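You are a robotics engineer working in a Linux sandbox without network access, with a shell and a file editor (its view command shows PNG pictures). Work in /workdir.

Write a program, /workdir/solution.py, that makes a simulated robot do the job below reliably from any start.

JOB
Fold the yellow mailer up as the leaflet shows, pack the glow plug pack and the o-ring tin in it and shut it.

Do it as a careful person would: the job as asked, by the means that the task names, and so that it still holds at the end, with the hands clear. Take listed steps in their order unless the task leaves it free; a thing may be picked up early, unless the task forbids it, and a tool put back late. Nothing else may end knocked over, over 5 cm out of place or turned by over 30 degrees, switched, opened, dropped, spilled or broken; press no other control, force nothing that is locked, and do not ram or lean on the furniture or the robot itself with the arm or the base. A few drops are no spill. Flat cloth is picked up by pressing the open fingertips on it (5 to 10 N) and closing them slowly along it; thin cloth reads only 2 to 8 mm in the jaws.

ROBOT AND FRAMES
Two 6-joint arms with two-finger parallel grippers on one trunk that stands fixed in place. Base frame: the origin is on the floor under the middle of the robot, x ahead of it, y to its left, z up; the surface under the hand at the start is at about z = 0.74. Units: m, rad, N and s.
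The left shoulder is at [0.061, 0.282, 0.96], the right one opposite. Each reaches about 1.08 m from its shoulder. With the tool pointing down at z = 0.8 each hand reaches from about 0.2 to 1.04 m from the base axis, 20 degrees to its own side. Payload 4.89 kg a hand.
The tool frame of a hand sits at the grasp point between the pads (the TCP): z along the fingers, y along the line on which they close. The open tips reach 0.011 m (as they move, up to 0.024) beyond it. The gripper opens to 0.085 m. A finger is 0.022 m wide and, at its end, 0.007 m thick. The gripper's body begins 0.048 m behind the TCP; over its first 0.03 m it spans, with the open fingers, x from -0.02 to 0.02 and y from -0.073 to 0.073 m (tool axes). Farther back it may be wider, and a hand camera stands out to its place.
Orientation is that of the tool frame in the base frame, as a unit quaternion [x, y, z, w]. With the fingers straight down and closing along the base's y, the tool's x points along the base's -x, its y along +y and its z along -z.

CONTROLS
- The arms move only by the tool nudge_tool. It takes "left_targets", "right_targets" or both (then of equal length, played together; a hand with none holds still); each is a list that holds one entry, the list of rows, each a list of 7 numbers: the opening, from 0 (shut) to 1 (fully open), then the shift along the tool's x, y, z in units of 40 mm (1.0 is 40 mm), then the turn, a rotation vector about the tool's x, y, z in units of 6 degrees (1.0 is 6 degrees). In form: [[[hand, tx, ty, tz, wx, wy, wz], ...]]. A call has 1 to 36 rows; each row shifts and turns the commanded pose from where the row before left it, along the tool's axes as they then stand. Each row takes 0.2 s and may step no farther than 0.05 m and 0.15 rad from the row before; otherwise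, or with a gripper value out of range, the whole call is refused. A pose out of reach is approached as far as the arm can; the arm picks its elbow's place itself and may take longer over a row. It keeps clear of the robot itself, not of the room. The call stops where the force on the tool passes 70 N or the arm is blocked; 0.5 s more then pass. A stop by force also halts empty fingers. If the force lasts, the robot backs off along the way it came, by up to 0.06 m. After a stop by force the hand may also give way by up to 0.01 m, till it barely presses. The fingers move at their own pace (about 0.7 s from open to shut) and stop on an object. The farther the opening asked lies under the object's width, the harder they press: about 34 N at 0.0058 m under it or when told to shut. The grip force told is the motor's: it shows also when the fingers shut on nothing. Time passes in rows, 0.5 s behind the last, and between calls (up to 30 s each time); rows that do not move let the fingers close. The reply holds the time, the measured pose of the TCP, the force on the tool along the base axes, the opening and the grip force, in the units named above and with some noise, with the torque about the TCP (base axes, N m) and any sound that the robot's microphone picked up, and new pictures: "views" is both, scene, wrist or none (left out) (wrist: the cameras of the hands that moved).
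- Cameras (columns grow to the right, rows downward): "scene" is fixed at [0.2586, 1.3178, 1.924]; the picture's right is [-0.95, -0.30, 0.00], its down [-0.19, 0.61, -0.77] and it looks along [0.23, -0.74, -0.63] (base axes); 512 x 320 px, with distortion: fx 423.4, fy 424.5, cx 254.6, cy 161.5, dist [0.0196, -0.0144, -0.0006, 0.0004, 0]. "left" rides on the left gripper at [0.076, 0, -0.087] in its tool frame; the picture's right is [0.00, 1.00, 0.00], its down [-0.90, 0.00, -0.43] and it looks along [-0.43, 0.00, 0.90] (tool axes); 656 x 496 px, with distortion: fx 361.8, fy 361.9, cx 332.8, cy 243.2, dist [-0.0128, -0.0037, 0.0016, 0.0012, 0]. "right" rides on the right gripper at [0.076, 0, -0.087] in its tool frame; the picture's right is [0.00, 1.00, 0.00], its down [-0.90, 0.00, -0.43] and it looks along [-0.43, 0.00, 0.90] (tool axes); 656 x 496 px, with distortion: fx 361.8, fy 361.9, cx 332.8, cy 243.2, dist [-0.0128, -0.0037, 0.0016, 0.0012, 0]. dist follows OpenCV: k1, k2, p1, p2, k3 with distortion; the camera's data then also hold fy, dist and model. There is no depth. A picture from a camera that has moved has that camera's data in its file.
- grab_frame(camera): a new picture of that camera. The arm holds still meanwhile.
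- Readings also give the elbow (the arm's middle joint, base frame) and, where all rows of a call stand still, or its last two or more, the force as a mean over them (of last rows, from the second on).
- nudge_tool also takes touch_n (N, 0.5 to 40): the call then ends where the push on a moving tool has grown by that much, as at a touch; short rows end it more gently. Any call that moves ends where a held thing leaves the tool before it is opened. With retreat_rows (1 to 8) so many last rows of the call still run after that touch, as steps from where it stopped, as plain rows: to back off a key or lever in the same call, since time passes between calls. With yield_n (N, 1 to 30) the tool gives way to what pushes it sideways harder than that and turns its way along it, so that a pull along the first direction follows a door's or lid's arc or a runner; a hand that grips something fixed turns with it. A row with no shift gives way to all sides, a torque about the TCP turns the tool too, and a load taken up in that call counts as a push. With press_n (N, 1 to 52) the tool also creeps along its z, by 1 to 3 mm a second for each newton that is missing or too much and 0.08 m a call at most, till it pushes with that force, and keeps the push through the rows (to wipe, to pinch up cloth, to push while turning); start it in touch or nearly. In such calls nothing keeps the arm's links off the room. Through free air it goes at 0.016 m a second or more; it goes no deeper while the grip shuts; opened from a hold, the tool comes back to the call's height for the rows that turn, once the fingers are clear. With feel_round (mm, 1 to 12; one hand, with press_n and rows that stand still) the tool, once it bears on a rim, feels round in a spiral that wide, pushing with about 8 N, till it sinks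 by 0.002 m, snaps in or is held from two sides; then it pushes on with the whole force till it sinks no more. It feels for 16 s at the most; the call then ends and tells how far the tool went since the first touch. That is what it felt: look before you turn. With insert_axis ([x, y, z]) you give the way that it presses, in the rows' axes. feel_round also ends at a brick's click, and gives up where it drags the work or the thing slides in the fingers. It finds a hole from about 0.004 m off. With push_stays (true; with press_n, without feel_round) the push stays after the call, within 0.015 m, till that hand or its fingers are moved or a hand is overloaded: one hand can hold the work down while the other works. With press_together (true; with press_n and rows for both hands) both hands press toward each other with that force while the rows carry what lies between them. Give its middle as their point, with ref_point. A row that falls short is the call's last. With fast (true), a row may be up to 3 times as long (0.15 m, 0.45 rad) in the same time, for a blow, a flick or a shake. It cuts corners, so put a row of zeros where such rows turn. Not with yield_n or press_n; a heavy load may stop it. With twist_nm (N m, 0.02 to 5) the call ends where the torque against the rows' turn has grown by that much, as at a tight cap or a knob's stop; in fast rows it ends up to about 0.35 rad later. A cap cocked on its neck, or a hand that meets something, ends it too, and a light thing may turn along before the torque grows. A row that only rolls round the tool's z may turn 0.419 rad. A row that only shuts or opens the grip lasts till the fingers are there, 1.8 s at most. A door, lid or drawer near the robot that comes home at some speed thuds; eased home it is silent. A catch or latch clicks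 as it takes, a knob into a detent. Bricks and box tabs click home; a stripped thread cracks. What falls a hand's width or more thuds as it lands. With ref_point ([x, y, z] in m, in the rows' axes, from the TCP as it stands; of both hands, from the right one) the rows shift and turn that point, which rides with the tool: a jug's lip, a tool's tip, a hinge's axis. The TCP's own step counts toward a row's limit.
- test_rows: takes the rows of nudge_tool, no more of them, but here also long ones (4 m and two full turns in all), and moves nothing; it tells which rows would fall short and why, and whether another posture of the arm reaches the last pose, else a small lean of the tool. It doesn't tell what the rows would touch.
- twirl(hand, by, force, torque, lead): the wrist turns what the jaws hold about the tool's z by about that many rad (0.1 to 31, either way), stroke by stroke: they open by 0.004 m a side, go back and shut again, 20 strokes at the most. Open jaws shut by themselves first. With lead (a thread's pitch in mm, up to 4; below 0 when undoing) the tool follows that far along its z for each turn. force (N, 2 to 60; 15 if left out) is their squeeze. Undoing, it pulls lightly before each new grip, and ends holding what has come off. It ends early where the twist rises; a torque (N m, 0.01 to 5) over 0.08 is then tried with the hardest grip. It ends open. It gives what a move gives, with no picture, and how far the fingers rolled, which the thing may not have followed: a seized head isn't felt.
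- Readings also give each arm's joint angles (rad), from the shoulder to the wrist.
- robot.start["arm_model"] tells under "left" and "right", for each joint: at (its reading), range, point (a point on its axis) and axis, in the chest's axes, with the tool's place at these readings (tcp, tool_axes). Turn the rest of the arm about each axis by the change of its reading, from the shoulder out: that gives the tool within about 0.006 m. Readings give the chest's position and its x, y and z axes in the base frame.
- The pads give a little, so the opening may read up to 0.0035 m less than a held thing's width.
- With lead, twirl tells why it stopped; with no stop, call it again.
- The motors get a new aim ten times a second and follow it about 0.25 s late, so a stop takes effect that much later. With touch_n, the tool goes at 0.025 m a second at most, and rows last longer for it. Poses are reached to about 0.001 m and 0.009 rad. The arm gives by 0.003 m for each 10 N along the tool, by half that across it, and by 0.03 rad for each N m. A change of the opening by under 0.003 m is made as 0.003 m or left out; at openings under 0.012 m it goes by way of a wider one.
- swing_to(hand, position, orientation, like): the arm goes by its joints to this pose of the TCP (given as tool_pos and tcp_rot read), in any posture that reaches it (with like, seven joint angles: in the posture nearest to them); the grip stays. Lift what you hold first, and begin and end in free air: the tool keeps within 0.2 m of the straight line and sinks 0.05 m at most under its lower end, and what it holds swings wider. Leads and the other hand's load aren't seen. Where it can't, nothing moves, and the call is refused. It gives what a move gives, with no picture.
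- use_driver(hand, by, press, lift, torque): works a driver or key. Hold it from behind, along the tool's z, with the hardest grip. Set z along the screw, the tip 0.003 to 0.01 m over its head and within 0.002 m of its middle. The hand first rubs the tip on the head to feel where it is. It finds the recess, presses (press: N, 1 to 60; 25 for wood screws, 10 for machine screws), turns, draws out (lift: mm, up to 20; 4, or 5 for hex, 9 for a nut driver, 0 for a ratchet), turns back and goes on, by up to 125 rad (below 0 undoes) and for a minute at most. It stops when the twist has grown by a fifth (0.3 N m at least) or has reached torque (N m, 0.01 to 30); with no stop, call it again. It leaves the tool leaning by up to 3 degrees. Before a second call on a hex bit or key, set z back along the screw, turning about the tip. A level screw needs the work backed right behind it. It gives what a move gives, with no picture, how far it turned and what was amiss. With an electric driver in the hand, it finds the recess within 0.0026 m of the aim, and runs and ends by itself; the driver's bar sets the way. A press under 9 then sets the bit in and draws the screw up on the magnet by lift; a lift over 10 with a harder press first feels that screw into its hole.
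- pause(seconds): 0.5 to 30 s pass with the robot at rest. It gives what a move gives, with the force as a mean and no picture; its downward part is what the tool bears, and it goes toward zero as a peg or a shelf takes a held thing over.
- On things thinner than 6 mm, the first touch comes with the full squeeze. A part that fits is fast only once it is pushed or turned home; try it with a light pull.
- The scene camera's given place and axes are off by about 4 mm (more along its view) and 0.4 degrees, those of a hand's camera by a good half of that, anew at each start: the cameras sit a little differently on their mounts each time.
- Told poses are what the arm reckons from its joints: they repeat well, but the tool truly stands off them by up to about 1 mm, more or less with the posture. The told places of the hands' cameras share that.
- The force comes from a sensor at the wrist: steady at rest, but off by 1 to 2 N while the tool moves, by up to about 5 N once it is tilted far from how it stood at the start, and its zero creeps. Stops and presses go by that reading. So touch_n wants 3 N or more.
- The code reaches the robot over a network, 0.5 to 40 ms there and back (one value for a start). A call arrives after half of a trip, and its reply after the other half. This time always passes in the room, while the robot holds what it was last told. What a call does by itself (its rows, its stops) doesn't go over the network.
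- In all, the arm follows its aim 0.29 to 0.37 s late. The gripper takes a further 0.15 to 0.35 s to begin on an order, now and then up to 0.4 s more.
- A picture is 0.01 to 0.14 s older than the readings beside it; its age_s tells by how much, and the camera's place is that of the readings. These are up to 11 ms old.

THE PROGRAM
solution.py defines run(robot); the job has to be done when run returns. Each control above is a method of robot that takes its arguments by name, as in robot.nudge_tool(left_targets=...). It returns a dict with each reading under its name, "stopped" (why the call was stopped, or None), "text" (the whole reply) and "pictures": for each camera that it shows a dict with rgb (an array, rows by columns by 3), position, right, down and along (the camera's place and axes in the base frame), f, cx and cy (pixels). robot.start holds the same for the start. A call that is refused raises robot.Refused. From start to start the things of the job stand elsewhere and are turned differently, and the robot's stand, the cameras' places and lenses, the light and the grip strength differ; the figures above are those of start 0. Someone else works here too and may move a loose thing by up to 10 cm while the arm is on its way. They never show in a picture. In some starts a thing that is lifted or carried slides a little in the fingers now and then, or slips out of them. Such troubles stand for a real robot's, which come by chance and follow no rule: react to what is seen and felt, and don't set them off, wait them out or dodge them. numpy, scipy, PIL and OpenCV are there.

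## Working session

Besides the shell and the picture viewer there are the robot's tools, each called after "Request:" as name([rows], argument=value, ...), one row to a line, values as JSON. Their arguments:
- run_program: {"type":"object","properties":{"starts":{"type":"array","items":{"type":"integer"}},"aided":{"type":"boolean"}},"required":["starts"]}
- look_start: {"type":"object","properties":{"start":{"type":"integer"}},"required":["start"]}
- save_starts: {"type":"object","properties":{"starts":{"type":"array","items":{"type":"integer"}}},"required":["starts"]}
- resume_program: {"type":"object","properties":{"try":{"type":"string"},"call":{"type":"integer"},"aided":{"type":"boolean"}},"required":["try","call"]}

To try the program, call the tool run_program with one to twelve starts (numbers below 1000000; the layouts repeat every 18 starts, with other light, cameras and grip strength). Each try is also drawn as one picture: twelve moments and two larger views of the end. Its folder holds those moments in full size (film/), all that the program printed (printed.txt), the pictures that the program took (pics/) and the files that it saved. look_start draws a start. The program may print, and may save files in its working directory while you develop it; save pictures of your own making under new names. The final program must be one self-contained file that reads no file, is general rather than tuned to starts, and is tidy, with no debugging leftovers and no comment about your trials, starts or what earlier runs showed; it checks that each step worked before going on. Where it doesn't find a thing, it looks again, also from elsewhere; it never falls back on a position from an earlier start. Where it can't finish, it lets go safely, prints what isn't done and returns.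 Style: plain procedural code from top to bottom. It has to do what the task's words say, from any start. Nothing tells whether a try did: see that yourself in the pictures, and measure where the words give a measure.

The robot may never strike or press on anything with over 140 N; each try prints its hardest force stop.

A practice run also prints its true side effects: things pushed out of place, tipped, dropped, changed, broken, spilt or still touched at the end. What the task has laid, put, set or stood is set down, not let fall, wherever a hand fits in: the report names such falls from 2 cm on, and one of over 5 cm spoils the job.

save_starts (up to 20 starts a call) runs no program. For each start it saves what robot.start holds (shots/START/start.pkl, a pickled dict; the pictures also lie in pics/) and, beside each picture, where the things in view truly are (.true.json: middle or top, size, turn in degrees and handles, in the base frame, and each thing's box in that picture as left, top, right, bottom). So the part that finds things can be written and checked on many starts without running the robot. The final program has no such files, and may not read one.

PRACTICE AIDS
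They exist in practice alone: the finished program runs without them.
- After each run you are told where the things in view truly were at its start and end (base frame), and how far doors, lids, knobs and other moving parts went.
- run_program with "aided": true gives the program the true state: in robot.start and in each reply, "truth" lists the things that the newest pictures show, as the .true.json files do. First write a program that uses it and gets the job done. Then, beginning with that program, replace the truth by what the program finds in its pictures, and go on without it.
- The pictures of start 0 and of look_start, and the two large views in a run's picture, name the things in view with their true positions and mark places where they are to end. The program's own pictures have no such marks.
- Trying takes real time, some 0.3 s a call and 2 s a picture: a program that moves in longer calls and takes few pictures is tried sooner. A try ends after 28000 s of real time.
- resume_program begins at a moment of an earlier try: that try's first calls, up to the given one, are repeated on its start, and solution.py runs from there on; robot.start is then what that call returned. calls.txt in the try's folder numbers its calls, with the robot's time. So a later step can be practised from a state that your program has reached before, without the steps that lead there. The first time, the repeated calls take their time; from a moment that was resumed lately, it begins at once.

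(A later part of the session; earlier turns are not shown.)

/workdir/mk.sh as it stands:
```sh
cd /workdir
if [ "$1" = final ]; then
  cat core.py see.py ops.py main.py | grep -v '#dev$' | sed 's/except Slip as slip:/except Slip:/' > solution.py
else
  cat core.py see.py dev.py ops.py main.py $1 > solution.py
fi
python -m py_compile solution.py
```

```bash
cd /workdir && cp final_v5.py solution.py; cut -c1-230 runs/074_start2043/log.txt; cat > tmp/tt.py <<'EOF'
import json,sys,numpy as np
np.set_printoptions(suppress=True,precision=1,linewidth=200)
for l in open(f'/workdir/runs/{sys.argv[1]}/trace.jsonl'):
    r=json.loads(l)
    if any('lay_in' in a or 'set_aside' in a for a in r['at']):
        h=min(('left','right'),key=lambda h:r[h]['w'][2])
        it=r['items'].get('glow plug pack' if h=='left' else 'o-ring tin')
        if r[h]['width']<62 and r[h]['width']>20: print(r['n'],round(r['t'],1),r['at'][0][:10],h[0],np.array(r[h]['w'][:4]),'w%.1f'%r[h]['width'],np.array(r[h]['F']),it and np.array(it)*[1000,1000,1000,1,1])
EOF
python tmp/tt.py 074_start2043
```

```text
[4] look 0.64 558 2 -86 [-1.2  1.9  0.3  0. ]
[15] glow plug pack [527.3 266.8 116.6] grip 41.4 9.8
[18] stopped: stopped in row 5 (left hand): the held thing left the tool; the commanded pose is now the measured one
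[18] slip stopped in row 5 (left hand): the held thing left the tool; the commanded pose is now the measured one
[25] look 0.65 559 2 -86 [-0.5  1.8  0.3  0. ]
[28] glow plug pack inside None true [-197.7  -12.8    8. ] yaw 180 tilt 0
[31] glow plug pack inside [-192.9  -18.7  180.1] true [-197.7  -12.8    8. ] yaw 180 tilt 0
[31] glow plug pack colour [-177.   -25.7   23.4]
[42] glow plug pack [527.7 200.1  94.1] grip 41.4 9.7
[46] down l:[-1 -9 18] F[ 0.6  0.6 -0.5] w41.4 lt=94 li=86 rt=94
[51] look 0.64 555 3 -85 [-1.2  1.9  0.6  0. ]
[54] glow plug pack inside [  8.9  -9.5 180.2] true [ 4.5 -6.2 11. ] yaw -180 tilt 0
[57] glow plug pack inside [  8.9  -9.5 180.2] true [ 4.5 -6.2 11. ] yaw -180 tilt 0
[57] glow plug pack colour [  3.4 -16.6  26.1]
[64] slid r:[ -1 -11  21] F[ 2.9 -0.6  4. ] w0.0 lt=93 li=86 rt=94 ri=85
[67] astray left 13
[70] look 0.64 555 2 -85 [-0.8  1.3  0.5  0. ]
[73] glow plug pack inside [  3.3  -9.2 179.9] true [-1.2 -6.1 11. ] yaw 179 tilt 0
[73] PACKED true [-1.2 -6.1 11. ] yaw 179 tilt 0
[84] o-ring tin [ 778.8 -376.2    0. ] grip 53.2 20.2
[88] down r:[ 3 -6 26] F[ 0.1 -0.  -0.2] w53.2 lt=93 li=86 rt=94 ri=85
[93] look 0.69 556 2 -86 [-0.1  1.4  0.3  0. ]
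[96] o-ring tin inside [  6.8  -8.9 220.7] true [ 2.9 -7.1 28. ] yaw 137 tilt 0
[96] PACKED true [ 2.9 -7.1 28. ] yaw 137 tilt 0
15 516.7 pick_up:82 l [-269.7  527.3   13.2  -63.3] w41.4 [ 1.1  0.1 -0.1] [529. 265. 750. 117.   0.]
16 518.0 shift:213 l [-269.6  527.3   17.2  -63.3] w41.4 [ 0.9 -0.3 -1.5] [529. 265. 759. 117.   0.]
17 519.5 carry:832 l [-202.7  -14.4   15.7  -89.8] w41.4 [ 0.6 -0.2 -0.3] [529. 198. 758.  94.   0.]
18 521.0 carry:832 l [-173.   -15.1   87.8  -89.7] w38.4 [0.  0.4 0.6] [531. 198. 748.  94.   0.]
42 561.4 pick_up:82 l [-200.4  528.2   12.3  -85.9] w41.4 [ 0.4 -0.1 -0.2] [528. 197. 749.  94.   0.]
43 562.7 shift:213 l [-200.4  528.    15.8  -85.9] w41.4 [ 0.6  0.6 -1.4] [528. 198. 755.  94.   1.]
44 563.8 carry:832 l [-200.8  -15.2   15.7  -90. ] w41.4 [ 0.5 -0.1 -1.1] [528. 198. 755.  94.   1.]
45 567.0 carry:832 l [  0.3  -8.7  84.3 -90. ] w41.4 [ 0.9 -0.2 -0.9] [550.  -2. 823.  94.   7.]
46 570.6 shift:213 l [ -0.7  -8.9  18.2 -90. ] w41.4 [ 0.6  0.6 -0.5] [550.  -1. 757.  94.   7.]
47 572.5 stand:219 l [  0.2  -9.6  19.6 -90. ] w49.0 [0.8 0.7 0.2] [549.  -2. 751.  95.   0.]
84 634.9 pick_up:82 r [376.5 778.8  13.8  -0.2] w53.2 [-0.  -0.3 -0.6] [ 779. -377.  750.   47.    0.]
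85 636.2 shift:213 r [376.3 778.6  14.6  -0.2] w53.2 [ 0.1  0.5 -1.1] [ 779. -377.  759.   47.    0.]
86 640.3 carry:832 r [199.8 -14.4  15.9  -0.2] w53.2 [ 0.4 -0.1 -0.6] [ 557. -198.  760.   52.    0.]
87 643.4 carry:832 r [ 3.  -6.3 85.3 -0.1] w53.2 [ 0.3 -0.2 -0.5] [549.  -1. 830.  52.   4.]
88 646.5 shift:213 r [ 2.8 -6.3 25.7 -0.1] w53.2 [ 0.1 -0.  -0.2] [549.  -1. 770.  52.   4.]
89 648.2 stand:219 r [ 2.9 -6.5 27.9 -0.1] w61.9 [0.1 0.2 0.1] [549.  -1. 768.  51.   0.]
```

```bash
cd /workdir && sh mk.sh final && cmp solution.py final_v5.py && echo same
```

```text
same
```

Request:
run_program(starts=[306,307,308,309,310,311,312,313,314,315,316,317])

```text
start 306: the program ran to its end; ended at 652 s after 327 calls; force stops 0; side effects: none; picture: runs/075_start306/film.png
truly, at the start (base frame, m): yellow mailer middle [0.666, 0.014, 0.741], turned -103.0 degrees; glow plug pack middle [0.641, 0.407, 0.748], turned -94.0 degrees; yellow mailer inside top [0.67, 0.014, 0.743], turned -103.0 degrees; o-ring tin middle [0.667, -0.318, 0.748], turned 173.0 degrees; yellow mailer left inner wall middle [0.707, 0.188, 0.741], turned to -0.0 degrees (shut 90.0, open 0.0); yellow mailer left wall top middle [0.699, 0.157, 0.741], turned to -0.0 degrees (shut 90.0, open 0.0); yellow mailer left outer wall middle [0.692, 0.125, 0.741], turned to -0.0 degrees (shut 90.0, open 0.0); yellow mailer right inner wall middle [0.626, -0.159, 0.741], turned to -0.0 degrees (shut 90.0, open 0.0); yellow mailer left front ear middle [0.612, 0.132, 0.741], turned to -0.0 degrees (shut 90.0, open 0.0); yellow mailer right wall top middle [0.633, -0.128, 0.741], turned to -0.0 degrees (shut 90.0, open 0.0); yellow mailer left back ear middle [0.767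, 0.096, 0.741], turned to 0.0 degrees (shut 90.0, open 0.0); yellow mailer right outer wall middle [0.64, -0.096, 0.741], turned to -0.0 degrees (shut 90.0, open 0.0); yellow mailer right front ear middle [0.565, -0.067, 0.741], turned to -0.0 degrees (shut 90.0, open 0.0); yellow mailer right back ear middle [0.72, -0.103, 0.741], turned to 0.0 degrees (shut 90.0, open 0.0); yellow mailer front wall middle [0.588, 0.033, 0.741], turned to 0.0 degrees (shut 90.0, open 0.0); yellow mailer left lid wing middle [0.844, 0.069, 0.741], turned to 0.0 degrees (shut 90.0, open 0.0)
truly, at the end (base frame, m): yellow mailer right wall top middle [0.56, -0.077, 0.8], turned to 94.4 degrees (shut 90.0, open 0.0); yellow mailer left wall top middle [0.566, 0.083, 0.8], turned to 93.2 degrees (shut 90.0, open 0.0); yellow mailer right lid wing middle [0.561, -0.069, 0.778], turned to 88.9 degrees (shut 90.0, open 0.0); yellow mailer right outer wall middle [0.56, -0.08, 0.771], turned to 89.6 degrees (shut 90.0, open 0.0); yellow mailer left lid wing middle [0.567, 0.076, 0.778], turned to 88.9 degrees (shut 90.0, open 0.0); yellow mailer left outer wall middle [0.566, 0.087, 0.771], turned to 89.5 degrees (shut 90.0, open 0.0); yellow mailer right inner wall middle [0.56, -0.073, 0.771], turned to 84.9 degrees (shut 90.0, open 0.0); yellow mailer left inner wall middle [0.566, 0.08, 0.771], turned to 86.1 degrees (shut 90.0, open 0.0); yellow mailer lid middle [0.564, 0.003, 0.799], turned to 90.5 degrees (shut 90.0, open 0.0); yellow mailer tuck flap middle [0.514, 0.005, 0.772], turned to 89.1 degrees (shut 90.0, open 0.0); yellow mailer front wall middle [0.511, 0.005, 0.771], turned to 89.4 degrees (shut 90.0, open 0.0); yellow mailer back wall middle [0.614, 0.001, 0.771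], turned to 91.0 degrees (shut 90.0, open 0.0)
truly, parts that move: yellow mailer left inner wall turns from 90 (shut) to 0 (open) degrees: -0 at the start, -0 to 104.8 on the way, 86.1 at the end; yellow mailer left wall top turns from 90 (shut) to 0 (open) degrees: -0 at the start, -0 to 94.8 on the way, 93.2 at the end; yellow mailer left outer wall turns from 90 (shut) to 0 (open) degrees: -0 at the start, -0 to 90.4 on the way, 89.5 at the end; yellow mailer right inner wall turns from 90 (shut) to 0 (open) degrees: -0 at the start, -0 to 104.3 on the way, 84.9 at the end; yellow mailer left front ear turns from 90 (shut) to 0 (open) degrees: -0 at the start, -9.7 to 147.6 on the way, 89.4 at the end; yellow mailer right wall top turns from 90 (shut) to 0 (open) degrees: -0 at the start, -0 to 98.9 on the way, 94.4 at the end; yellow mailer left back ear turns from 90 (shut) to 0 (open) degrees: 0 at the start, -2.4 to 147.8 on the way, 89.5 at the end; yellow mailer right outer wall turns from 90 (shut) to 0 (open) degrees: -0 at the start, -0 to 90.4 on the way, 89.6 at the end
The mailer is folded, packed and shut.

start 307: the program ran to its end; ended at 717 s after 366 calls; force stops 0; side effects: none; picture: runs/075_start307/film.png
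truly, at the start (base frame, m): yellow mailer middle [0.625, 0.003, 0.741], turned -66.0 degrees; glow plug pack middle [0.643, 0.298, 0.748], turned -25.0 degrees; yellow mailer inside top [0.629, 0.005, 0.743], turned -66.0 degrees; o-ring tin middle [0.738, -0.268, 0.748], turned 80.0 degrees; yellow mailer left back ear middle [0.655, 0.129, 0.741], turned to 0.0 degrees (shut 90.0, open 0.0); yellow mailer left lid wing middle [0.733, 0.155, 0.741], turned to 0.0 degrees (shut 90.0, open 0.0); yellow mailer left inner wall middle [0.552, 0.165, 0.741], turned to -0.0 degrees (shut 90.0, open 0.0); yellow mailer left wall top middle [0.565, 0.136, 0.741], turned to -0.0 degrees (shut 90.0, open 0.0); yellow mailer left outer wall middle [0.578, 0.106, 0.741], turned to -0.0 degrees (shut 90.0, open 0.0); yellow mailer lid middle [0.771, 0.069, 0.741], turned to -0.0 degrees (shut 90.0, open 0.0); yellow mailer back wall middle [0.699, 0.037, 0.741], turned to -0.0 degrees (shut 90.0, open 0.0); yellow mailer right inner wall middle [0.698, -0.159, 0.741], turned to -0.0 degrees (shut 90.0, open 0.0); yellow mailer right wall top middle [0.685, -0.13, 0.741], turned to -0.0 degrees (shut 90.0, open 0.0); yellow mailer tuck flap middle [0.84, 0.1, 0.741], turned to -0.0 degrees (shut 90.0, open 0.0); yellow mailer left front ear middle [0.51, 0.064, 0.741], turned to -0.0 degrees (shut 90.0, open 0.0); yellow mailer right outer wall middle [0.672, -0.1, 0.741], turned to -0.0 degrees (shut 90.0, open 0.0)
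truly, at the end (base frame, m): yellow mailer left wall top middle [0.554, 0.082, 0.8], turned to 93.5 degrees (shut 90.0, open 0.0); yellow mailer right wall top middle [0.562, -0.078, 0.8], turned to 94.1 degrees (shut 90.0, open 0.0); yellow mailer left outer wall middle [0.553, 0.086, 0.771], turned to 89.5 degrees (shut 90.0, open 0.0); yellow mailer right outer wall middle [0.562, -0.081, 0.771], turned to 89.6 degrees (shut 90.0, open 0.0); yellow mailer left lid wing middle [0.555, 0.075, 0.777], turned to 88.9 degrees (shut 90.0, open 0.0); yellow mailer right lid wing middle [0.562, -0.07, 0.777], turned to 88.9 degrees (shut 90.0, open 0.0); yellow mailer left inner wall middle [0.554, 0.079, 0.771], turned to 85.8 degrees (shut 90.0, open 0.0); yellow mailer right inner wall middle [0.562, -0.074, 0.771], turned to 85.2 degrees (shut 90.0, open 0.0); yellow mailer lid middle [0.558, 0.002, 0.799], turned to 90.9 degrees (shut 90.0, open 0.0); yellow mailer tuck flap middle [0.509, 0.0, 0.771], turned to 88.7 degrees (shut 90.0, open 0.0); yellow mailer front wall middle [0.506, 0.0, 0.771], turned to 89.3 degrees (shut 90.0, open 0.0); yellow mailer back wall middle [0.609, 0.005, 0.771], turned to 91.0 degrees (shut 90.0, open 0.0)
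truly, parts that move: yellow mailer left back ear turns from 90 (shut) to 0 (open) degrees: 0 at the start, -1.6 to 145.7 on the way, 89.5 at the end; yellow mailer left lid wing turns from 90 (shut) to 0 (open) degrees: 0 at the start, 0 to 151.7 on the way, 88.9 at the end; yellow mailer left inner wall turns from 90 (shut) to 0 (open) degrees: -0 at the start, -0 to 109.6 on the way, 85.8 at the end; yellow mailer left wall top turns from 90 (shut) to 0 (open) degrees: -0 at the start, -0 to 94.8 on the way, 93.5 at the end; yellow mailer left outer wall turns from 90 (shut) to 0 (open) degrees: -0 at the start, -0 to 90.3 on the way, 89.5 at the end; yellow mailer lid turns from 90 (shut) to 0 (open) degrees: -0 at the start, -4.4 to 90.9 on the way, 90.9 at the end; yellow mailer back wall turns from 90 (shut) to 0 (open) degrees: -0 at the start, -0.1 to 135.2 on the way, 91 at the end; yellow mailer right inner wall turns from 90 (shut) to 0 (open) degrees: -0 at the start, -0 to 108.7 on the way, 85.2 at the end
The mailer is folded, packed and shut.

start 308: the program ran to its end; ended at 674 s after 344 calls; force stops 0; side effects: none; picture: runs/075_start308/film.png
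truly, at the start (base frame, m): yellow mailer middle [0.774, -0.042, 0.741], turned -28.0 degrees; glow plug pack middle [0.842, 0.279, 0.748], turned 177.0 degrees; yellow mailer inside top [0.776, -0.038, 0.743], turned -28.0 degrees; o-ring tin middle [0.583, -0.308, 0.748], turned -119.0 degrees; yellow mailer left inner wall middle [0.617, 0.041, 0.741], turned to -0.0 degrees (shut 90.0, open 0.0); yellow mailer right front ear middle [0.828, -0.16, 0.741], turned to -0.0 degrees (shut 90.0, open 0.0); yellow mailer front wall middle [0.737, -0.113, 0.741], turned to 0.0 degrees (shut 90.0, open 0.0); yellow mailer left wall top middle [0.645, 0.026, 0.741], turned to -0.0 degrees (shut 90.0, open 0.0); yellow mailer left back ear middle [0.72, 0.076, 0.741], turned to 0.0 degrees (shut 90.0, open 0.0); yellow mailer left outer wall middle [0.674, 0.011, 0.741], turned to -0.0 degrees (shut 90.0, open 0.0); yellow mailer left front ear middle [0.646, -0.065, 0.741], turned to -0.0 degrees (shut 90.0, open 0.0); yellow mailer left lid wing middle [0.766, 0.144, 0.741], turned to 0.0 degrees (shut 90.0, open 0.0); yellow mailer right outer wall middle [0.874, -0.095, 0.741], turned to -0.0 degrees (shut 90.0, open 0.0); yellow mailer right wall top middle [0.903, -0.11, 0.741], turned to -0.0 degrees (shut 90.0, open 0.0)
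truly, at the end (base frame, m): yellow mailer left wall top middle [0.606, 0.081, 0.8], turned to 93.4 degrees (shut 90.0, open 0.0); yellow mailer right wall top middle [0.619, -0.079, 0.8], turned to 94.7 degrees (shut 90.0, open 0.0); yellow mailer right outer wall middle [0.619, -0.082, 0.771], turned to 89.6 degrees (shut 90.0, open 0.0); yellow mailer left outer wall middle [0.606, 0.085, 0.771], turned to 89.5 degrees (shut 90.0, open 0.0); yellow mailer right lid wing middle [0.619, -0.071, 0.777], turned to 88.9 degrees (shut 90.0, open 0.0); yellow mailer left lid wing middle [0.607, 0.074, 0.777], turned to 88.9 degrees (shut 90.0, open 0.0); yellow mailer left inner wall middle [0.606, 0.077, 0.771], turned to 85.9 degrees (shut 90.0, open 0.0); yellow mailer right inner wall middle [0.618, -0.075, 0.771], turned to 84.6 degrees (shut 90.0, open 0.0); yellow mailer lid middle [0.613, 0.001, 0.799], turned to 90.8 degrees (shut 90.0, open 0.0); yellow mailer tuck flap middle [0.564, -0.003, 0.771], turned to 88.8 degrees (shut 90.0, open 0.0); yellow mailer front wall middle [0.561, -0.003, 0.771], turned to 89.3 degrees (shut 90.0, open 0.0); yellow mailer back wall middle [0.663, 0.005, 0.771], turned to 91.0 degrees (shut 90.0, open 0.0)
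truly, parts that move: yellow mailer left inner wall turns from 90 (shut) to 0 (open) degrees: -0 at the start, -0 to 108.9 on the way, 85.9 at the end; yellow mailer right front ear turns from 90 (shut) to 0 (open) degrees: -0 at the start, -9.6 to 149.2 on the way, 89.4 at the end; yellow mailer front wall turns from 90 (shut) to 0 (open) degrees: 0 at the start, -2.7 to 139.4 on the way, 89.3 at the end; yellow mailer left wall top turns from 90 (shut) to 0 (open) degrees: -0 at the start, -0 to 94.9 on the way, 93.4 at the end; yellow mailer left back ear turns from 90 (shut) to 0 (open) degrees: 0 at the start, -3.7 to 147.4 on the way, 89.5 at the end; yellow mailer left outer wall turns from 90 (shut) to 0 (open) degrees: -0 at the start, -0 to 90.3 on the way, 89.5 at the end; yellow mailer left front ear turns from 90 (shut) to 0 (open) degrees: -0 at the start, -9.6 to 147.4 on the way, 89.4 at the end; yellow mailer left lid wing turns from 90 (shut) to 0 (open) degrees: 0 at the start, 0 to 149.8 on the way, 88.9 at the end
The mailer is folded, packed and shut.

start 309: the program ran to its end; ended at 671 s after 336 calls; force stops 0; side effects: none; picture: runs/075_start309/film.png
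truly, at the start (base frame, m): yellow mailer middle [0.633, -0.12, 0.741], turned -104.0 degrees; glow plug pack middle [0.718, 0.223, 0.748], turned 102.0 degrees; yellow mailer inside top [0.637, -0.121, 0.743], turned -104.0 degrees; o-ring tin middle [0.532, -0.498, 0.748], turned -88.0 degrees; yellow mailer right inner wall middle [0.589, -0.292, 0.741], turned to -0.0 degrees (shut 90.0, open 0.0); yellow mailer left front ear middle [0.581, -0.001, 0.741], turned to -0.0 degrees (shut 90.0, open 0.0); yellow mailer right wall top middle [0.597, -0.261, 0.741], turned to -0.0 degrees (shut 90.0, open 0.0); yellow mailer left inner wall middle [0.677, 0.053, 0.741], turned to -0.0 degrees (shut 90.0, open 0.0); yellow mailer left wall top middle [0.669, 0.022, 0.741], turned to -0.0 degrees (shut 90.0, open 0.0); yellow mailer left outer wall middle [0.661, -0.01, 0.741], turned to -0.0 degrees (shut 90.0, open 0.0); yellow mailer right back ear middle [0.685, -0.239, 0.741], turned to 0.0 degrees (shut 90.0, open 0.0); yellow mailer right outer wall middle [0.605, -0.229, 0.741], turned to -0.0 degrees (shut 90.0, open 0.0); yellow mailer right lid wing middle [0.766, -0.25, 0.741], turned to 0.0 degrees (shut 90.0, open 0.0); yellow mailer front wall middle [0.555, -0.1, 0.741], turned to 0.0 degrees (shut 90.0, open 0.0); yellow mailer left back ear middle [0.736, -0.04, 0.741], turned to 0.0 degrees (shut 90.0, open 0.0); yellow mailer right front ear middle [0.531, -0.199, 0.741], turned to -0.0 degrees (shut 90.0, open 0.0)
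truly, at the end (base frame, m): yellow mailer right wall top middle [0.564, -0.076, 0.8], turned to 94.8 degrees (shut 90.0, open 0.0); yellow mailer left wall top middle [0.556, 0.084, 0.8], turned to 93.4 degrees (shut 90.0, open 0.0); yellow mailer right lid wing middle [0.564, -0.068, 0.778], turned to 88.9 degrees (shut 90.0, open 0.0); yellow mailer right outer wall middle [0.564, -0.079, 0.771], turned to 89.6 degrees (shut 90.0, open 0.0); yellow mailer left lid wing middle [0.558, 0.076, 0.778], turned to 88.9 degrees (shut 90.0, open 0.0); yellow mailer left outer wall middle [0.556, 0.088, 0.771], turned to 89.5 degrees (shut 90.0, open 0.0); yellow mailer right inner wall middle [0.564, -0.072, 0.771], turned to 84.4 degrees (shut 90.0, open 0.0); yellow mailer left inner wall middle [0.556, 0.08, 0.771], turned to 85.9 degrees (shut 90.0, open 0.0); yellow mailer lid middle [0.561, 0.004, 0.799], turned to 90.3 degrees (shut 90.0, open 0.0); yellow mailer tuck flap middle [0.511, 0.002, 0.772], turned to 89.3 degrees (shut 90.0, open 0.0); yellow mailer front wall middle [0.508, 0.002, 0.771], turned to 89.4 degrees (shut 90.0, open 0.0); yellow mailer back wall middle [0.611, 0.006, 0.771], turned to 91.0 degrees (shut 90.0, open 0.0)
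truly, parts that move: yellow mailer right inner wall turns from 90 (shut) to 0 (open) degrees: -0 at the start, -0 to 106.6 on the way, 84.4 at the end; yellow mailer left front ear turns from 90 (shut) to 0 (open) degrees: -0 at the start, -10.9 to 146.7 on the way, 89.4 at the end; yellow mailer right wall top turns from 90 (shut) to 0 (open) degrees: -0 at the start, -0 to 98.9 on the way, 94.8 at the end; yellow mailer left inner wall turns from 90 (shut) to 0 (open) degrees: -0 at the start, -0 to 108.7 on the way, 85.9 at the end; yellow mailer left wall top turns from 90 (shut) to 0 (open) degrees: -0 at the start, -0 to 94.7 on the way, 93.4 at the end; yellow mailer left outer wall turns from 90 (shut) to 0 (open) degrees: -0 at the start, -0 to 90.4 on the way, 89.5 at the end; yellow mailer right back ear turns from 90 (shut) to 0 (open) degrees: 0 at the start, -5.9 to 144.4 on the way, 89.5 at the end; yellow mailer right outer wall turns from 90 (shut) to 0 (open) degrees: -0 at the start, -0 to 90.4 on the way, 89.6 at the end
The mailer is folded, packed and shut.

start 310: the program ran to its end; ended at 660 s after 327 calls; force stops 0; side effects: none; picture: runs/075_start310/film.png
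truly, at the start (base frame, m): yellow mailer middle [0.61, 0.107, 0.741], turned -71.0 degrees; glow plug pack middle [0.666, 0.419, 0.748], turned -97.0 degrees; yellow mailer inside top [0.614, 0.108, 0.743], turned -71.0 degrees; o-ring tin middle [0.603, -0.162, 0.748], turned 78.0 degrees; yellow mailer left inner wall middle [0.553, 0.275, 0.741], turned to -0.0 degrees (shut 90.0, open 0.0); yellow mailer left wall top middle [0.563, 0.245, 0.741], turned to -0.0 degrees (shut 90.0, open 0.0); yellow mailer left outer wall middle [0.574, 0.214, 0.741], turned to -0.0 degrees (shut 90.0, open 0.0); yellow mailer left back ear middle [0.652, 0.23, 0.741], turned to 0.0 degrees (shut 90.0, open 0.0); yellow mailer left front ear middle [0.502, 0.178, 0.741], turned to -0.0 degrees (shut 90.0, open 0.0); yellow mailer left lid wing middle [0.732, 0.247, 0.741], turned to 0.0 degrees (shut 90.0, open 0.0); yellow mailer right front ear middle [0.568, -0.016, 0.741], turned to -0.0 degrees (shut 90.0, open 0.0); yellow mailer back wall middle [0.687, 0.133, 0.741], turned to -0.0 degrees (shut 90.0, open 0.0); yellow mailer right inner wall middle [0.668, -0.061, 0.741], turned to -0.0 degrees (shut 90.0, open 0.0); yellow mailer right wall top middle [0.658, -0.031, 0.741], turned to -0.0 degrees (shut 90.0, open 0.0); yellow mailer front wall middle [0.534, 0.081, 0.741], turned to 0.0 degrees (shut 90.0, open 0.0); yellow mailer right outer wall middle [0.647, 0.0, 0.741], turned to -0.0 degrees (shut 90.0, open 0.0)
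truly, at the end (base frame, m): yellow mailer right wall top middle [0.565, -0.078, 0.8], turned to 93.9 degrees (shut 90.0, open 0.0); yellow mailer left wall top middle [0.557, 0.082, 0.8], turned to 93.1 degrees (shut 90.0, open 0.0); yellow mailer right outer wall middle [0.566, -0.081, 0.771], turned to 89.5 degrees (shut 90.0, open 0.0); yellow mailer left outer wall middle [0.557, 0.086, 0.771], turned to 89.5 degrees (shut 90.0, open 0.0); yellow mailer right lid wing middle [0.566, -0.07, 0.777], turned to 88.9 degrees (shut 90.0, open 0.0); yellow mailer left lid wing middle [0.558, 0.075, 0.777], turned to 88.9 degrees (shut 90.0, open 0.0); yellow mailer right inner wall middle [0.565, -0.074, 0.771], turned to 85.4 degrees (shut 90.0, open 0.0); yellow mailer left inner wall middle [0.557, 0.078, 0.771], turned to 86.2 degrees (shut 90.0, open 0.0); yellow mailer lid middle [0.562, 0.002, 0.798], turned to 91.3 degrees (shut 90.0, open 0.0); yellow mailer front wall middle [0.509, -0.001, 0.771], turned to 89.4 degrees (shut 90.0, open 0.0); yellow mailer tuck flap middle [0.512, 0.0, 0.77], turned to 88.2 degrees (shut 90.0, open 0.0); yellow mailer back wall middle [0.612, 0.005, 0.771], turned to 91.0 degrees (shut 90.0, open 0.0)
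truly, parts that move: yellow mailer left inner wall turns from 90 (shut) to 0 (open) degrees: -0 at the start, -0 to 109.6 on the way, 86.2 at the end; yellow mailer left wall top turns from 90 (shut) to 0 (open) degrees: -0 at the start, -0 to 94.8 on the way, 93.1 at the end; yellow mailer left outer wall turns from 90 (shut) to 0 (open) degrees: -0 at the start, -0 to 90.3 on the way, 89.5 at the end; yellow mailer left back ear turns from 90 (shut) to 0 (open) degrees: 0 at the start, -2.3 to 148.1 on the way, 89.5 at the end; yellow mailer left front ear turns from 90 (shut) to 0 (open) degrees: -0 at the start, -7.9 to 145.9 on the way, 89.4 at the end; yellow mailer left lid wing turns from 90 (shut) to 0 (open) degrees: 0 at the start, 0 to 146.8 on the way, 88.9 at the end; yellow mailer right front ear turns from 90 (shut) to 0 (open) degrees: -0 at the start, -7.9 to 145.4 on the way, 89.4 at the end; yellow mailer back wall turns from 90 (shut) to 0 (open) degrees: -0 at the start, -0.1 to 135.6 on the way, 91 at the end
The mailer is folded, packed and shut.

start 311: the program ran to its end; ended at 723 s after 369 calls; force stops 0; side effects: none; picture: runs/075_start311/film.png
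truly, at the start (base frame, m): yellow mailer middle [0.752, -0.023, 0.741], turned -55.0 degrees; glow plug pack middle [0.845, 0.437, 0.748], turned 34.0 degrees; yellow mailer inside top [0.756, -0.021, 0.743], turned -55.0 degrees; o-ring tin middle [0.734, -0.261, 0.748], turned 47.0 degrees; yellow mailer right front ear middle [0.745, -0.152, 0.741], turned to -0.0 degrees (shut 90.0, open 0.0); yellow mailer front wall middle [0.686, -0.069, 0.741], turned to 0.0 degrees (shut 90.0, open 0.0); yellow mailer left inner wall middle [0.652, 0.124, 0.741], turned to -0.0 degrees (shut 90.0, open 0.0); yellow mailer right wall top middle [0.835, -0.143, 0.741], turned to -0.0 degrees (shut 90.0, open 0.0); yellow mailer right outer wall middle [0.816, -0.116, 0.741], turned to -0.0 degrees (shut 90.0, open 0.0); yellow mailer right inner wall middle [0.853, -0.169, 0.741], turned to -0.0 degrees (shut 90.0, open 0.0); yellow mailer left wall top middle [0.67, 0.097, 0.741], turned to -0.0 degrees (shut 90.0, open 0.0); yellow mailer left back ear middle [0.76, 0.107, 0.741], turned to 0.0 degrees (shut 90.0, open 0.0); yellow mailer left outer wall middle [0.688, 0.07, 0.741], turned to -0.0 degrees (shut 90.0, open 0.0); yellow mailer left front ear middle [0.629, 0.016, 0.741], turned to -0.0 degrees (shut 90.0, open 0.0); yellow mailer left lid wing middle [0.832, 0.145, 0.741], turned to 0.0 degrees (shut 90.0, open 0.0); yellow mailer right back ear middle [0.876, -0.062, 0.741], turned to 0.0 degrees (shut 90.0, open 0.0)
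truly, at the end (base frame, m): yellow mailer right wall top middle [0.662, -0.078, 0.8], turned to 94.8 degrees (shut 90.0, open 0.0); yellow mailer left wall top middle [0.659, 0.082, 0.8], turned to 93.6 degrees (shut 90.0, open 0.0); yellow mailer right outer wall middle [0.662, -0.081, 0.771], turned to 89.6 degrees (shut 90.0, open 0.0); yellow mailer right lid wing middle [0.663, -0.07, 0.777], turned to 89.2 degrees (shut 90.0, open 0.0); yellow mailer left outer wall middle [0.659, 0.086, 0.771], turned to 89.5 degrees (shut 90.0, open 0.0); yellow mailer left lid wing middle [0.661, 0.075, 0.777], turned to 88.9 degrees (shut 90.0, open 0.0); yellow mailer right inner wall middle [0.662, -0.074, 0.771], turned to 84.5 degrees (shut 90.0, open 0.0); yellow mailer left inner wall middle [0.659, 0.079, 0.771], turned to 85.7 degrees (shut 90.0, open 0.0); yellow mailer lid middle [0.661, 0.002, 0.799], turned to 91.1 degrees (shut 90.0, open 0.0); yellow mailer front wall middle [0.609, 0.001, 0.771], turned to 89.4 degrees (shut 90.0, open 0.0); yellow mailer tuck flap middle [0.612, 0.001, 0.771], turned to 88.5 degrees (shut 90.0, open 0.0); yellow mailer back wall middle [0.712, 0.003, 0.771], turned to 91.0 degrees (shut 90.0, open 0.0)
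truly, parts that move: yellow mailer right front ear turns from 90 (shut) to 0 (open) degrees: -0 at the start, -9.7 to 145.1 on the way, 89.4 at the end; yellow mailer front wall turns from 90 (shut) to 0 (open) degrees: 0 at the start, -2.6 to 139.5 on the way, 89.4 at the end; yellow mailer left inner wall turns from 90 (shut) to 0 (open) degrees: -0 at the start, -0 to 110.7 on the way, 85.7 at the end; yellow mailer right wall top turns from 90 (shut) to 0 (open) degrees: -0 at the start, -0 to 98.9 on the way, 94.8 at the end; yellow mailer right outer wall turns from 90 (shut) to 0 (open) degrees: -0 at the start, -0 to 90.4 on the way, 89.6 at the end; yellow mailer right inner wall turns from 90 (shut) to 0 (open) degrees: -0 at the start, -0 to 109.3 on the way, 84.5 at the end; yellow mailer left wall top turns from 90 (shut) to 0 (open) degrees: -0 at the start, -0 to 94.4 on the way, 93.6 at the end; yellow mailer left back ear turns from 90 (shut) to 0 (open) degrees: 0 at the start, -6.3 to 144.5 on the way, 89.5 at the end
The mailer is folded, packed and shut.

start 312: the program ran to its end; ended at 665 s after 322 calls; force stops 0; side effects: none; picture: runs/075_start312/film.png
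truly, at the start (base frame, m): yellow mailer middle [0.767, -0.021, 0.741], turned 172.0 degrees; glow plug pack middle [0.697, 0.412, 0.748], turned -169.0 degrees; yellow mailer inside top [0.766, -0.025, 0.743], turned 172.0 degrees; o-ring tin middle [0.779, -0.341, 0.748], turned 34.0 degrees; yellow mailer right front ear middle [0.676, 0.072, 0.741], turned to -0.0 degrees (shut 90.0, open 0.0); yellow mailer front wall middle [0.778, 0.059, 0.741], turned to 0.0 degrees (shut 90.0, open 0.0); yellow mailer right wall top middle [0.622, -0.001, 0.741], turned to -0.0 degrees (shut 90.0, open 0.0); yellow mailer right inner wall middle [0.591, 0.004, 0.741], turned to -0.0 degrees (shut 90.0, open 0.0); yellow mailer right outer wall middle [0.655, -0.005, 0.741], turned to -0.0 degrees (shut 90.0, open 0.0); yellow mailer left front ear middle [0.879, 0.044, 0.741], turned to -0.0 degrees (shut 90.0, open 0.0); yellow mailer right back ear middle [0.654, -0.085, 0.741], turned to 0.0 degrees (shut 90.0, open 0.0)
truly, at the end (base frame, m): yellow mailer right wall top middle [0.614, -0.076, 0.8], turned to 94.6 degrees (shut 90.0, open 0.0); yellow mailer left wall top middle [0.614, 0.084, 0.8], turned to 93.2 degrees (shut 90.0, open 0.0); yellow mailer right outer wall middle [0.614, -0.079, 0.771], turned to 89.6 degrees (shut 90.0, open 0.0); yellow mailer left outer wall middle [0.614, 0.088, 0.771], turned to 89.5 degrees (shut 90.0, open 0.0); yellow mailer right lid wing middle [0.616, -0.068, 0.777], turned to 88.9 degrees (shut 90.0, open 0.0); yellow mailer left lid wing middle [0.615, 0.076, 0.777], turned to 89.0 degrees (shut 90.0, open 0.0); yellow mailer right inner wall middle [0.614, -0.072, 0.771], turned to 84.7 degrees (shut 90.0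, open 0.0); yellow mailer left inner wall middle [0.614, 0.08, 0.771], turned to 86.1 degrees (shut 90.0, open 0.0); yellow mailer lid middle [0.615, 0.004, 0.798], turned to 91.4 degrees (shut 90.0, open 0.0); yellow mailer front wall middle [0.562, 0.004, 0.771], turned to 89.4 degrees (shut 90.0, open 0.0); yellow mailer tuck flap middle [0.565, 0.004, 0.77], turned to 88.2 degrees (shut 90.0, open 0.0); yellow mailer back wall middle [0.665, 0.004, 0.771], turned to 91.1 degrees (shut 90.0, open 0.0)
truly, parts that move: yellow mailer right front ear turns from 90 (shut) to 0 (open) degrees: -0 at the start, -3 to 144.2 on the way, 89.4 at the end; yellow mailer front wall turns from 90 (shut) to 0 (open) degrees: 0 at the start, -2.7 to 136 on the way, 89.4 at the end; yellow mailer right wall top turns from 90 (shut) to 0 (open) degrees: -0 at the start, -0 to 99.2 on the way, 94.6 at the end; yellow mailer right inner wall turns from 90 (shut) to 0 (open) degrees: -0 at the start, -0 to 108.8 on the way, 84.7 at the end; yellow mailer right outer wall turns from 90 (shut) to 0 (open) degrees: -0 at the start, -0 to 90.4 on the way, 89.6 at the end; yellow mailer left front ear turns from 90 (shut) to 0 (open) degrees: -0 at the start, -3 to 146.1 on the way, 89.4 at the end; yellow mailer right back ear turns from 90 (shut) to 0 (open) degrees: 0 at the start, -0.5 to 148 on the way, 89.5 at the end; yellow mailer right lid wing turns from 90 (shut) to 0 (open) degrees: 0 at the start, 0 to 150 on the way, 88.9 at the end
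The mailer is folded, packed and shut.

start 313: the program ran to its end; ended at 692 s after 331 calls; force stops 0; side effects: none; picture: runs/075_start313/film.png
truly, at the start (base frame, m): yellow mailer middle [0.611, 0.102, 0.741], turned -101.0 degrees; glow plug pack middle [0.716, 0.431, 0.748], turned -72.0 degrees; yellow mailer inside top [0.615, 0.101, 0.743], turned -101.0 degrees; o-ring tin middle [0.728, -0.199, 0.748], turned 113.0 degrees; yellow mailer right inner wall middle [0.576, -0.073, 0.741], turned to -0.0 degrees (shut 90.0, open 0.0); yellow mailer left inner wall middle [0.646, 0.276, 0.741], turned to -0.0 degrees (shut 90.0, open 0.0); yellow mailer right wall top middle [0.583, -0.041, 0.741], turned to -0.0 degrees (shut 90.0, open 0.0); yellow mailer right outer wall middle [0.589, -0.009, 0.741], turned to -0.0 degrees (shut 90.0, open 0.0); yellow mailer left wall top middle [0.64, 0.245, 0.741], turned to -0.0 degrees (shut 90.0, open 0.0); yellow mailer right back ear middle [0.669, -0.014, 0.741], turned to 0.0 degrees (shut 90.0, open 0.0); yellow mailer right front ear middle [0.513, 0.017, 0.741], turned to -0.0 degrees (shut 90.0, open 0.0); yellow mailer left outer wall middle [0.633, 0.213, 0.741], turned to -0.0 degrees (shut 90.0, open 0.0); yellow mailer right lid wing middle [0.75, -0.021, 0.741], turned to 0.0 degrees (shut 90.0, open 0.0); yellow mailer left front ear middle [0.553, 0.218, 0.741], turned to -0.0 degrees (shut 90.0, open 0.0); yellow mailer left back ear middle [0.709, 0.187, 0.741], turned to 0.0 degrees (shut 90.0, open 0.0); yellow mailer back wall middle [0.691, 0.086, 0.741], turned to -0.0 degrees (shut 90.0, open 0.0)
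truly, at the end (base frame, m): yellow mailer right wall top middle [0.564, -0.073, 0.8], turned to 94.2 degrees (shut 90.0, open 0.0); yellow mailer left wall top middle [0.559, 0.087, 0.8], turned to 92.8 degrees (shut 90.0, open 0.0); yellow mailer right outer wall middle [0.564, -0.077, 0.771], turned to 89.6 degrees (shut 90.0, open 0.0); yellow mailer right lid wing middle [0.565, -0.065, 0.777], turned to 88.9 degrees (shut 90.0, open 0.0); yellow mailer left outer wall middle [0.559, 0.09, 0.771], turned to 89.5 degrees (shut 90.0, open 0.0); yellow mailer left lid wing middle [0.56, 0.079, 0.777], turned to 88.9 degrees (shut 90.0, open 0.0); yellow mailer right inner wall middle [0.564, -0.069, 0.771], turned to 85.1 degrees (shut 90.0, open 0.0); yellow mailer left inner wall middle [0.559, 0.083, 0.771], turned to 86.5 degrees (shut 90.0, open 0.0); yellow mailer lid middle [0.562, 0.007, 0.799], turned to 90.7 degrees (shut 90.0, open 0.0); yellow mailer tuck flap middle [0.513, 0.005, 0.771], turned to 88.9 degrees (shut 90.0, open 0.0); yellow mailer front wall middle [0.51, 0.005, 0.771], turned to 89.3 degrees (shut 90.0, open 0.0); yellow mailer back wall middle [0.612, 0.009, 0.771], turned to 91.1 degrees (shut 90.0, open 0.0)
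truly, parts that move: yellow mailer right inner wall turns from 90 (shut) to 0 (open) degrees: -0 at the start, -0 to 103.7 on the way, 85.1 at the end; yellow mailer left inner wall turns from 90 (shut) to 0 (open) degrees: -0 at the start, -0 to 111.3 on the way, 86.5 at the end; yellow mailer right wall top turns from 90 (shut) to 0 (open) degrees: -0 at the start, -0 to 99.1 on the way, 94.2 at the end; yellow mailer right outer wall turns from 90 (shut) to 0 (open) degrees: -0 at the start, -0 to 90.4 on the way, 89.6 at the end; yellow mailer left wall top turns from 90 (shut) to 0 (open) degrees: -0 at the start, -0 to 94.3 on the way, 92.8 at the end; yellow mailer right back ear turns from 90 (shut) to 0 (open) degrees: 0 at the start, -1.3 to 147.8 on the way, 89.5 at the end; yellow mailer right front ear turns from 90 (shut) to 0 (open) degrees: -0 at the start, -7.7 to 146.4 on the way, 89.4 at the end; yellow mailer left outer wall turns from 90 (shut) to 0 (open) degrees: -0 at the start, -0 to 90.4 on the way, 89.5 at the end
The mailer is folded, packed and shut.

start 314: the program ran to its end; ended at 679 s after 336 calls; force stops 0; side effects: none; picture: runs/075_start314/film.png
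truly, at the start (base frame, m): yellow mailer middle [0.603, -0.12, 0.741], turned -95.0 degrees; glow plug pack middle [0.822, 0.185, 0.748], turned -43.0 degrees; yellow mailer inside top [0.607, -0.12, 0.743], turned -95.0 degrees; o-ring tin middle [0.73, -0.316, 0.748], turned -41.0 degrees; yellow mailer right inner wall middle [0.587, -0.297, 0.741], turned to -0.0 degrees (shut 90.0, open 0.0); yellow mailer right back ear middle [0.673, -0.229, 0.741], turned to 0.0 degrees (shut 90.0, open 0.0); yellow mailer right wall top middle [0.59, -0.265, 0.741], turned to -0.0 degrees (shut 90.0, open 0.0); yellow mailer right lid wing middle [0.755, -0.228, 0.741], turned to 0.0 degrees (shut 90.0, open 0.0); yellow mailer right outer wall middle [0.593, -0.232, 0.741], turned to -0.0 degrees (shut 90.0, open 0.0); yellow mailer right front ear middle [0.515, -0.214, 0.741], turned to -0.0 degrees (shut 90.0, open 0.0); yellow mailer back wall middle [0.684, -0.127, 0.741], turned to -0.0 degrees (shut 90.0, open 0.0); yellow mailer lid middle [0.763, -0.135, 0.741], turned to -0.0 degrees (shut 90.0, open 0.0); yellow mailer tuck flap middle [0.838, -0.142, 0.741], turned to -0.0 degrees (shut 90.0, open 0.0); yellow mailer front wall middle [0.523, -0.112, 0.741], turned to 0.0 degrees (shut 90.0, open 0.0)
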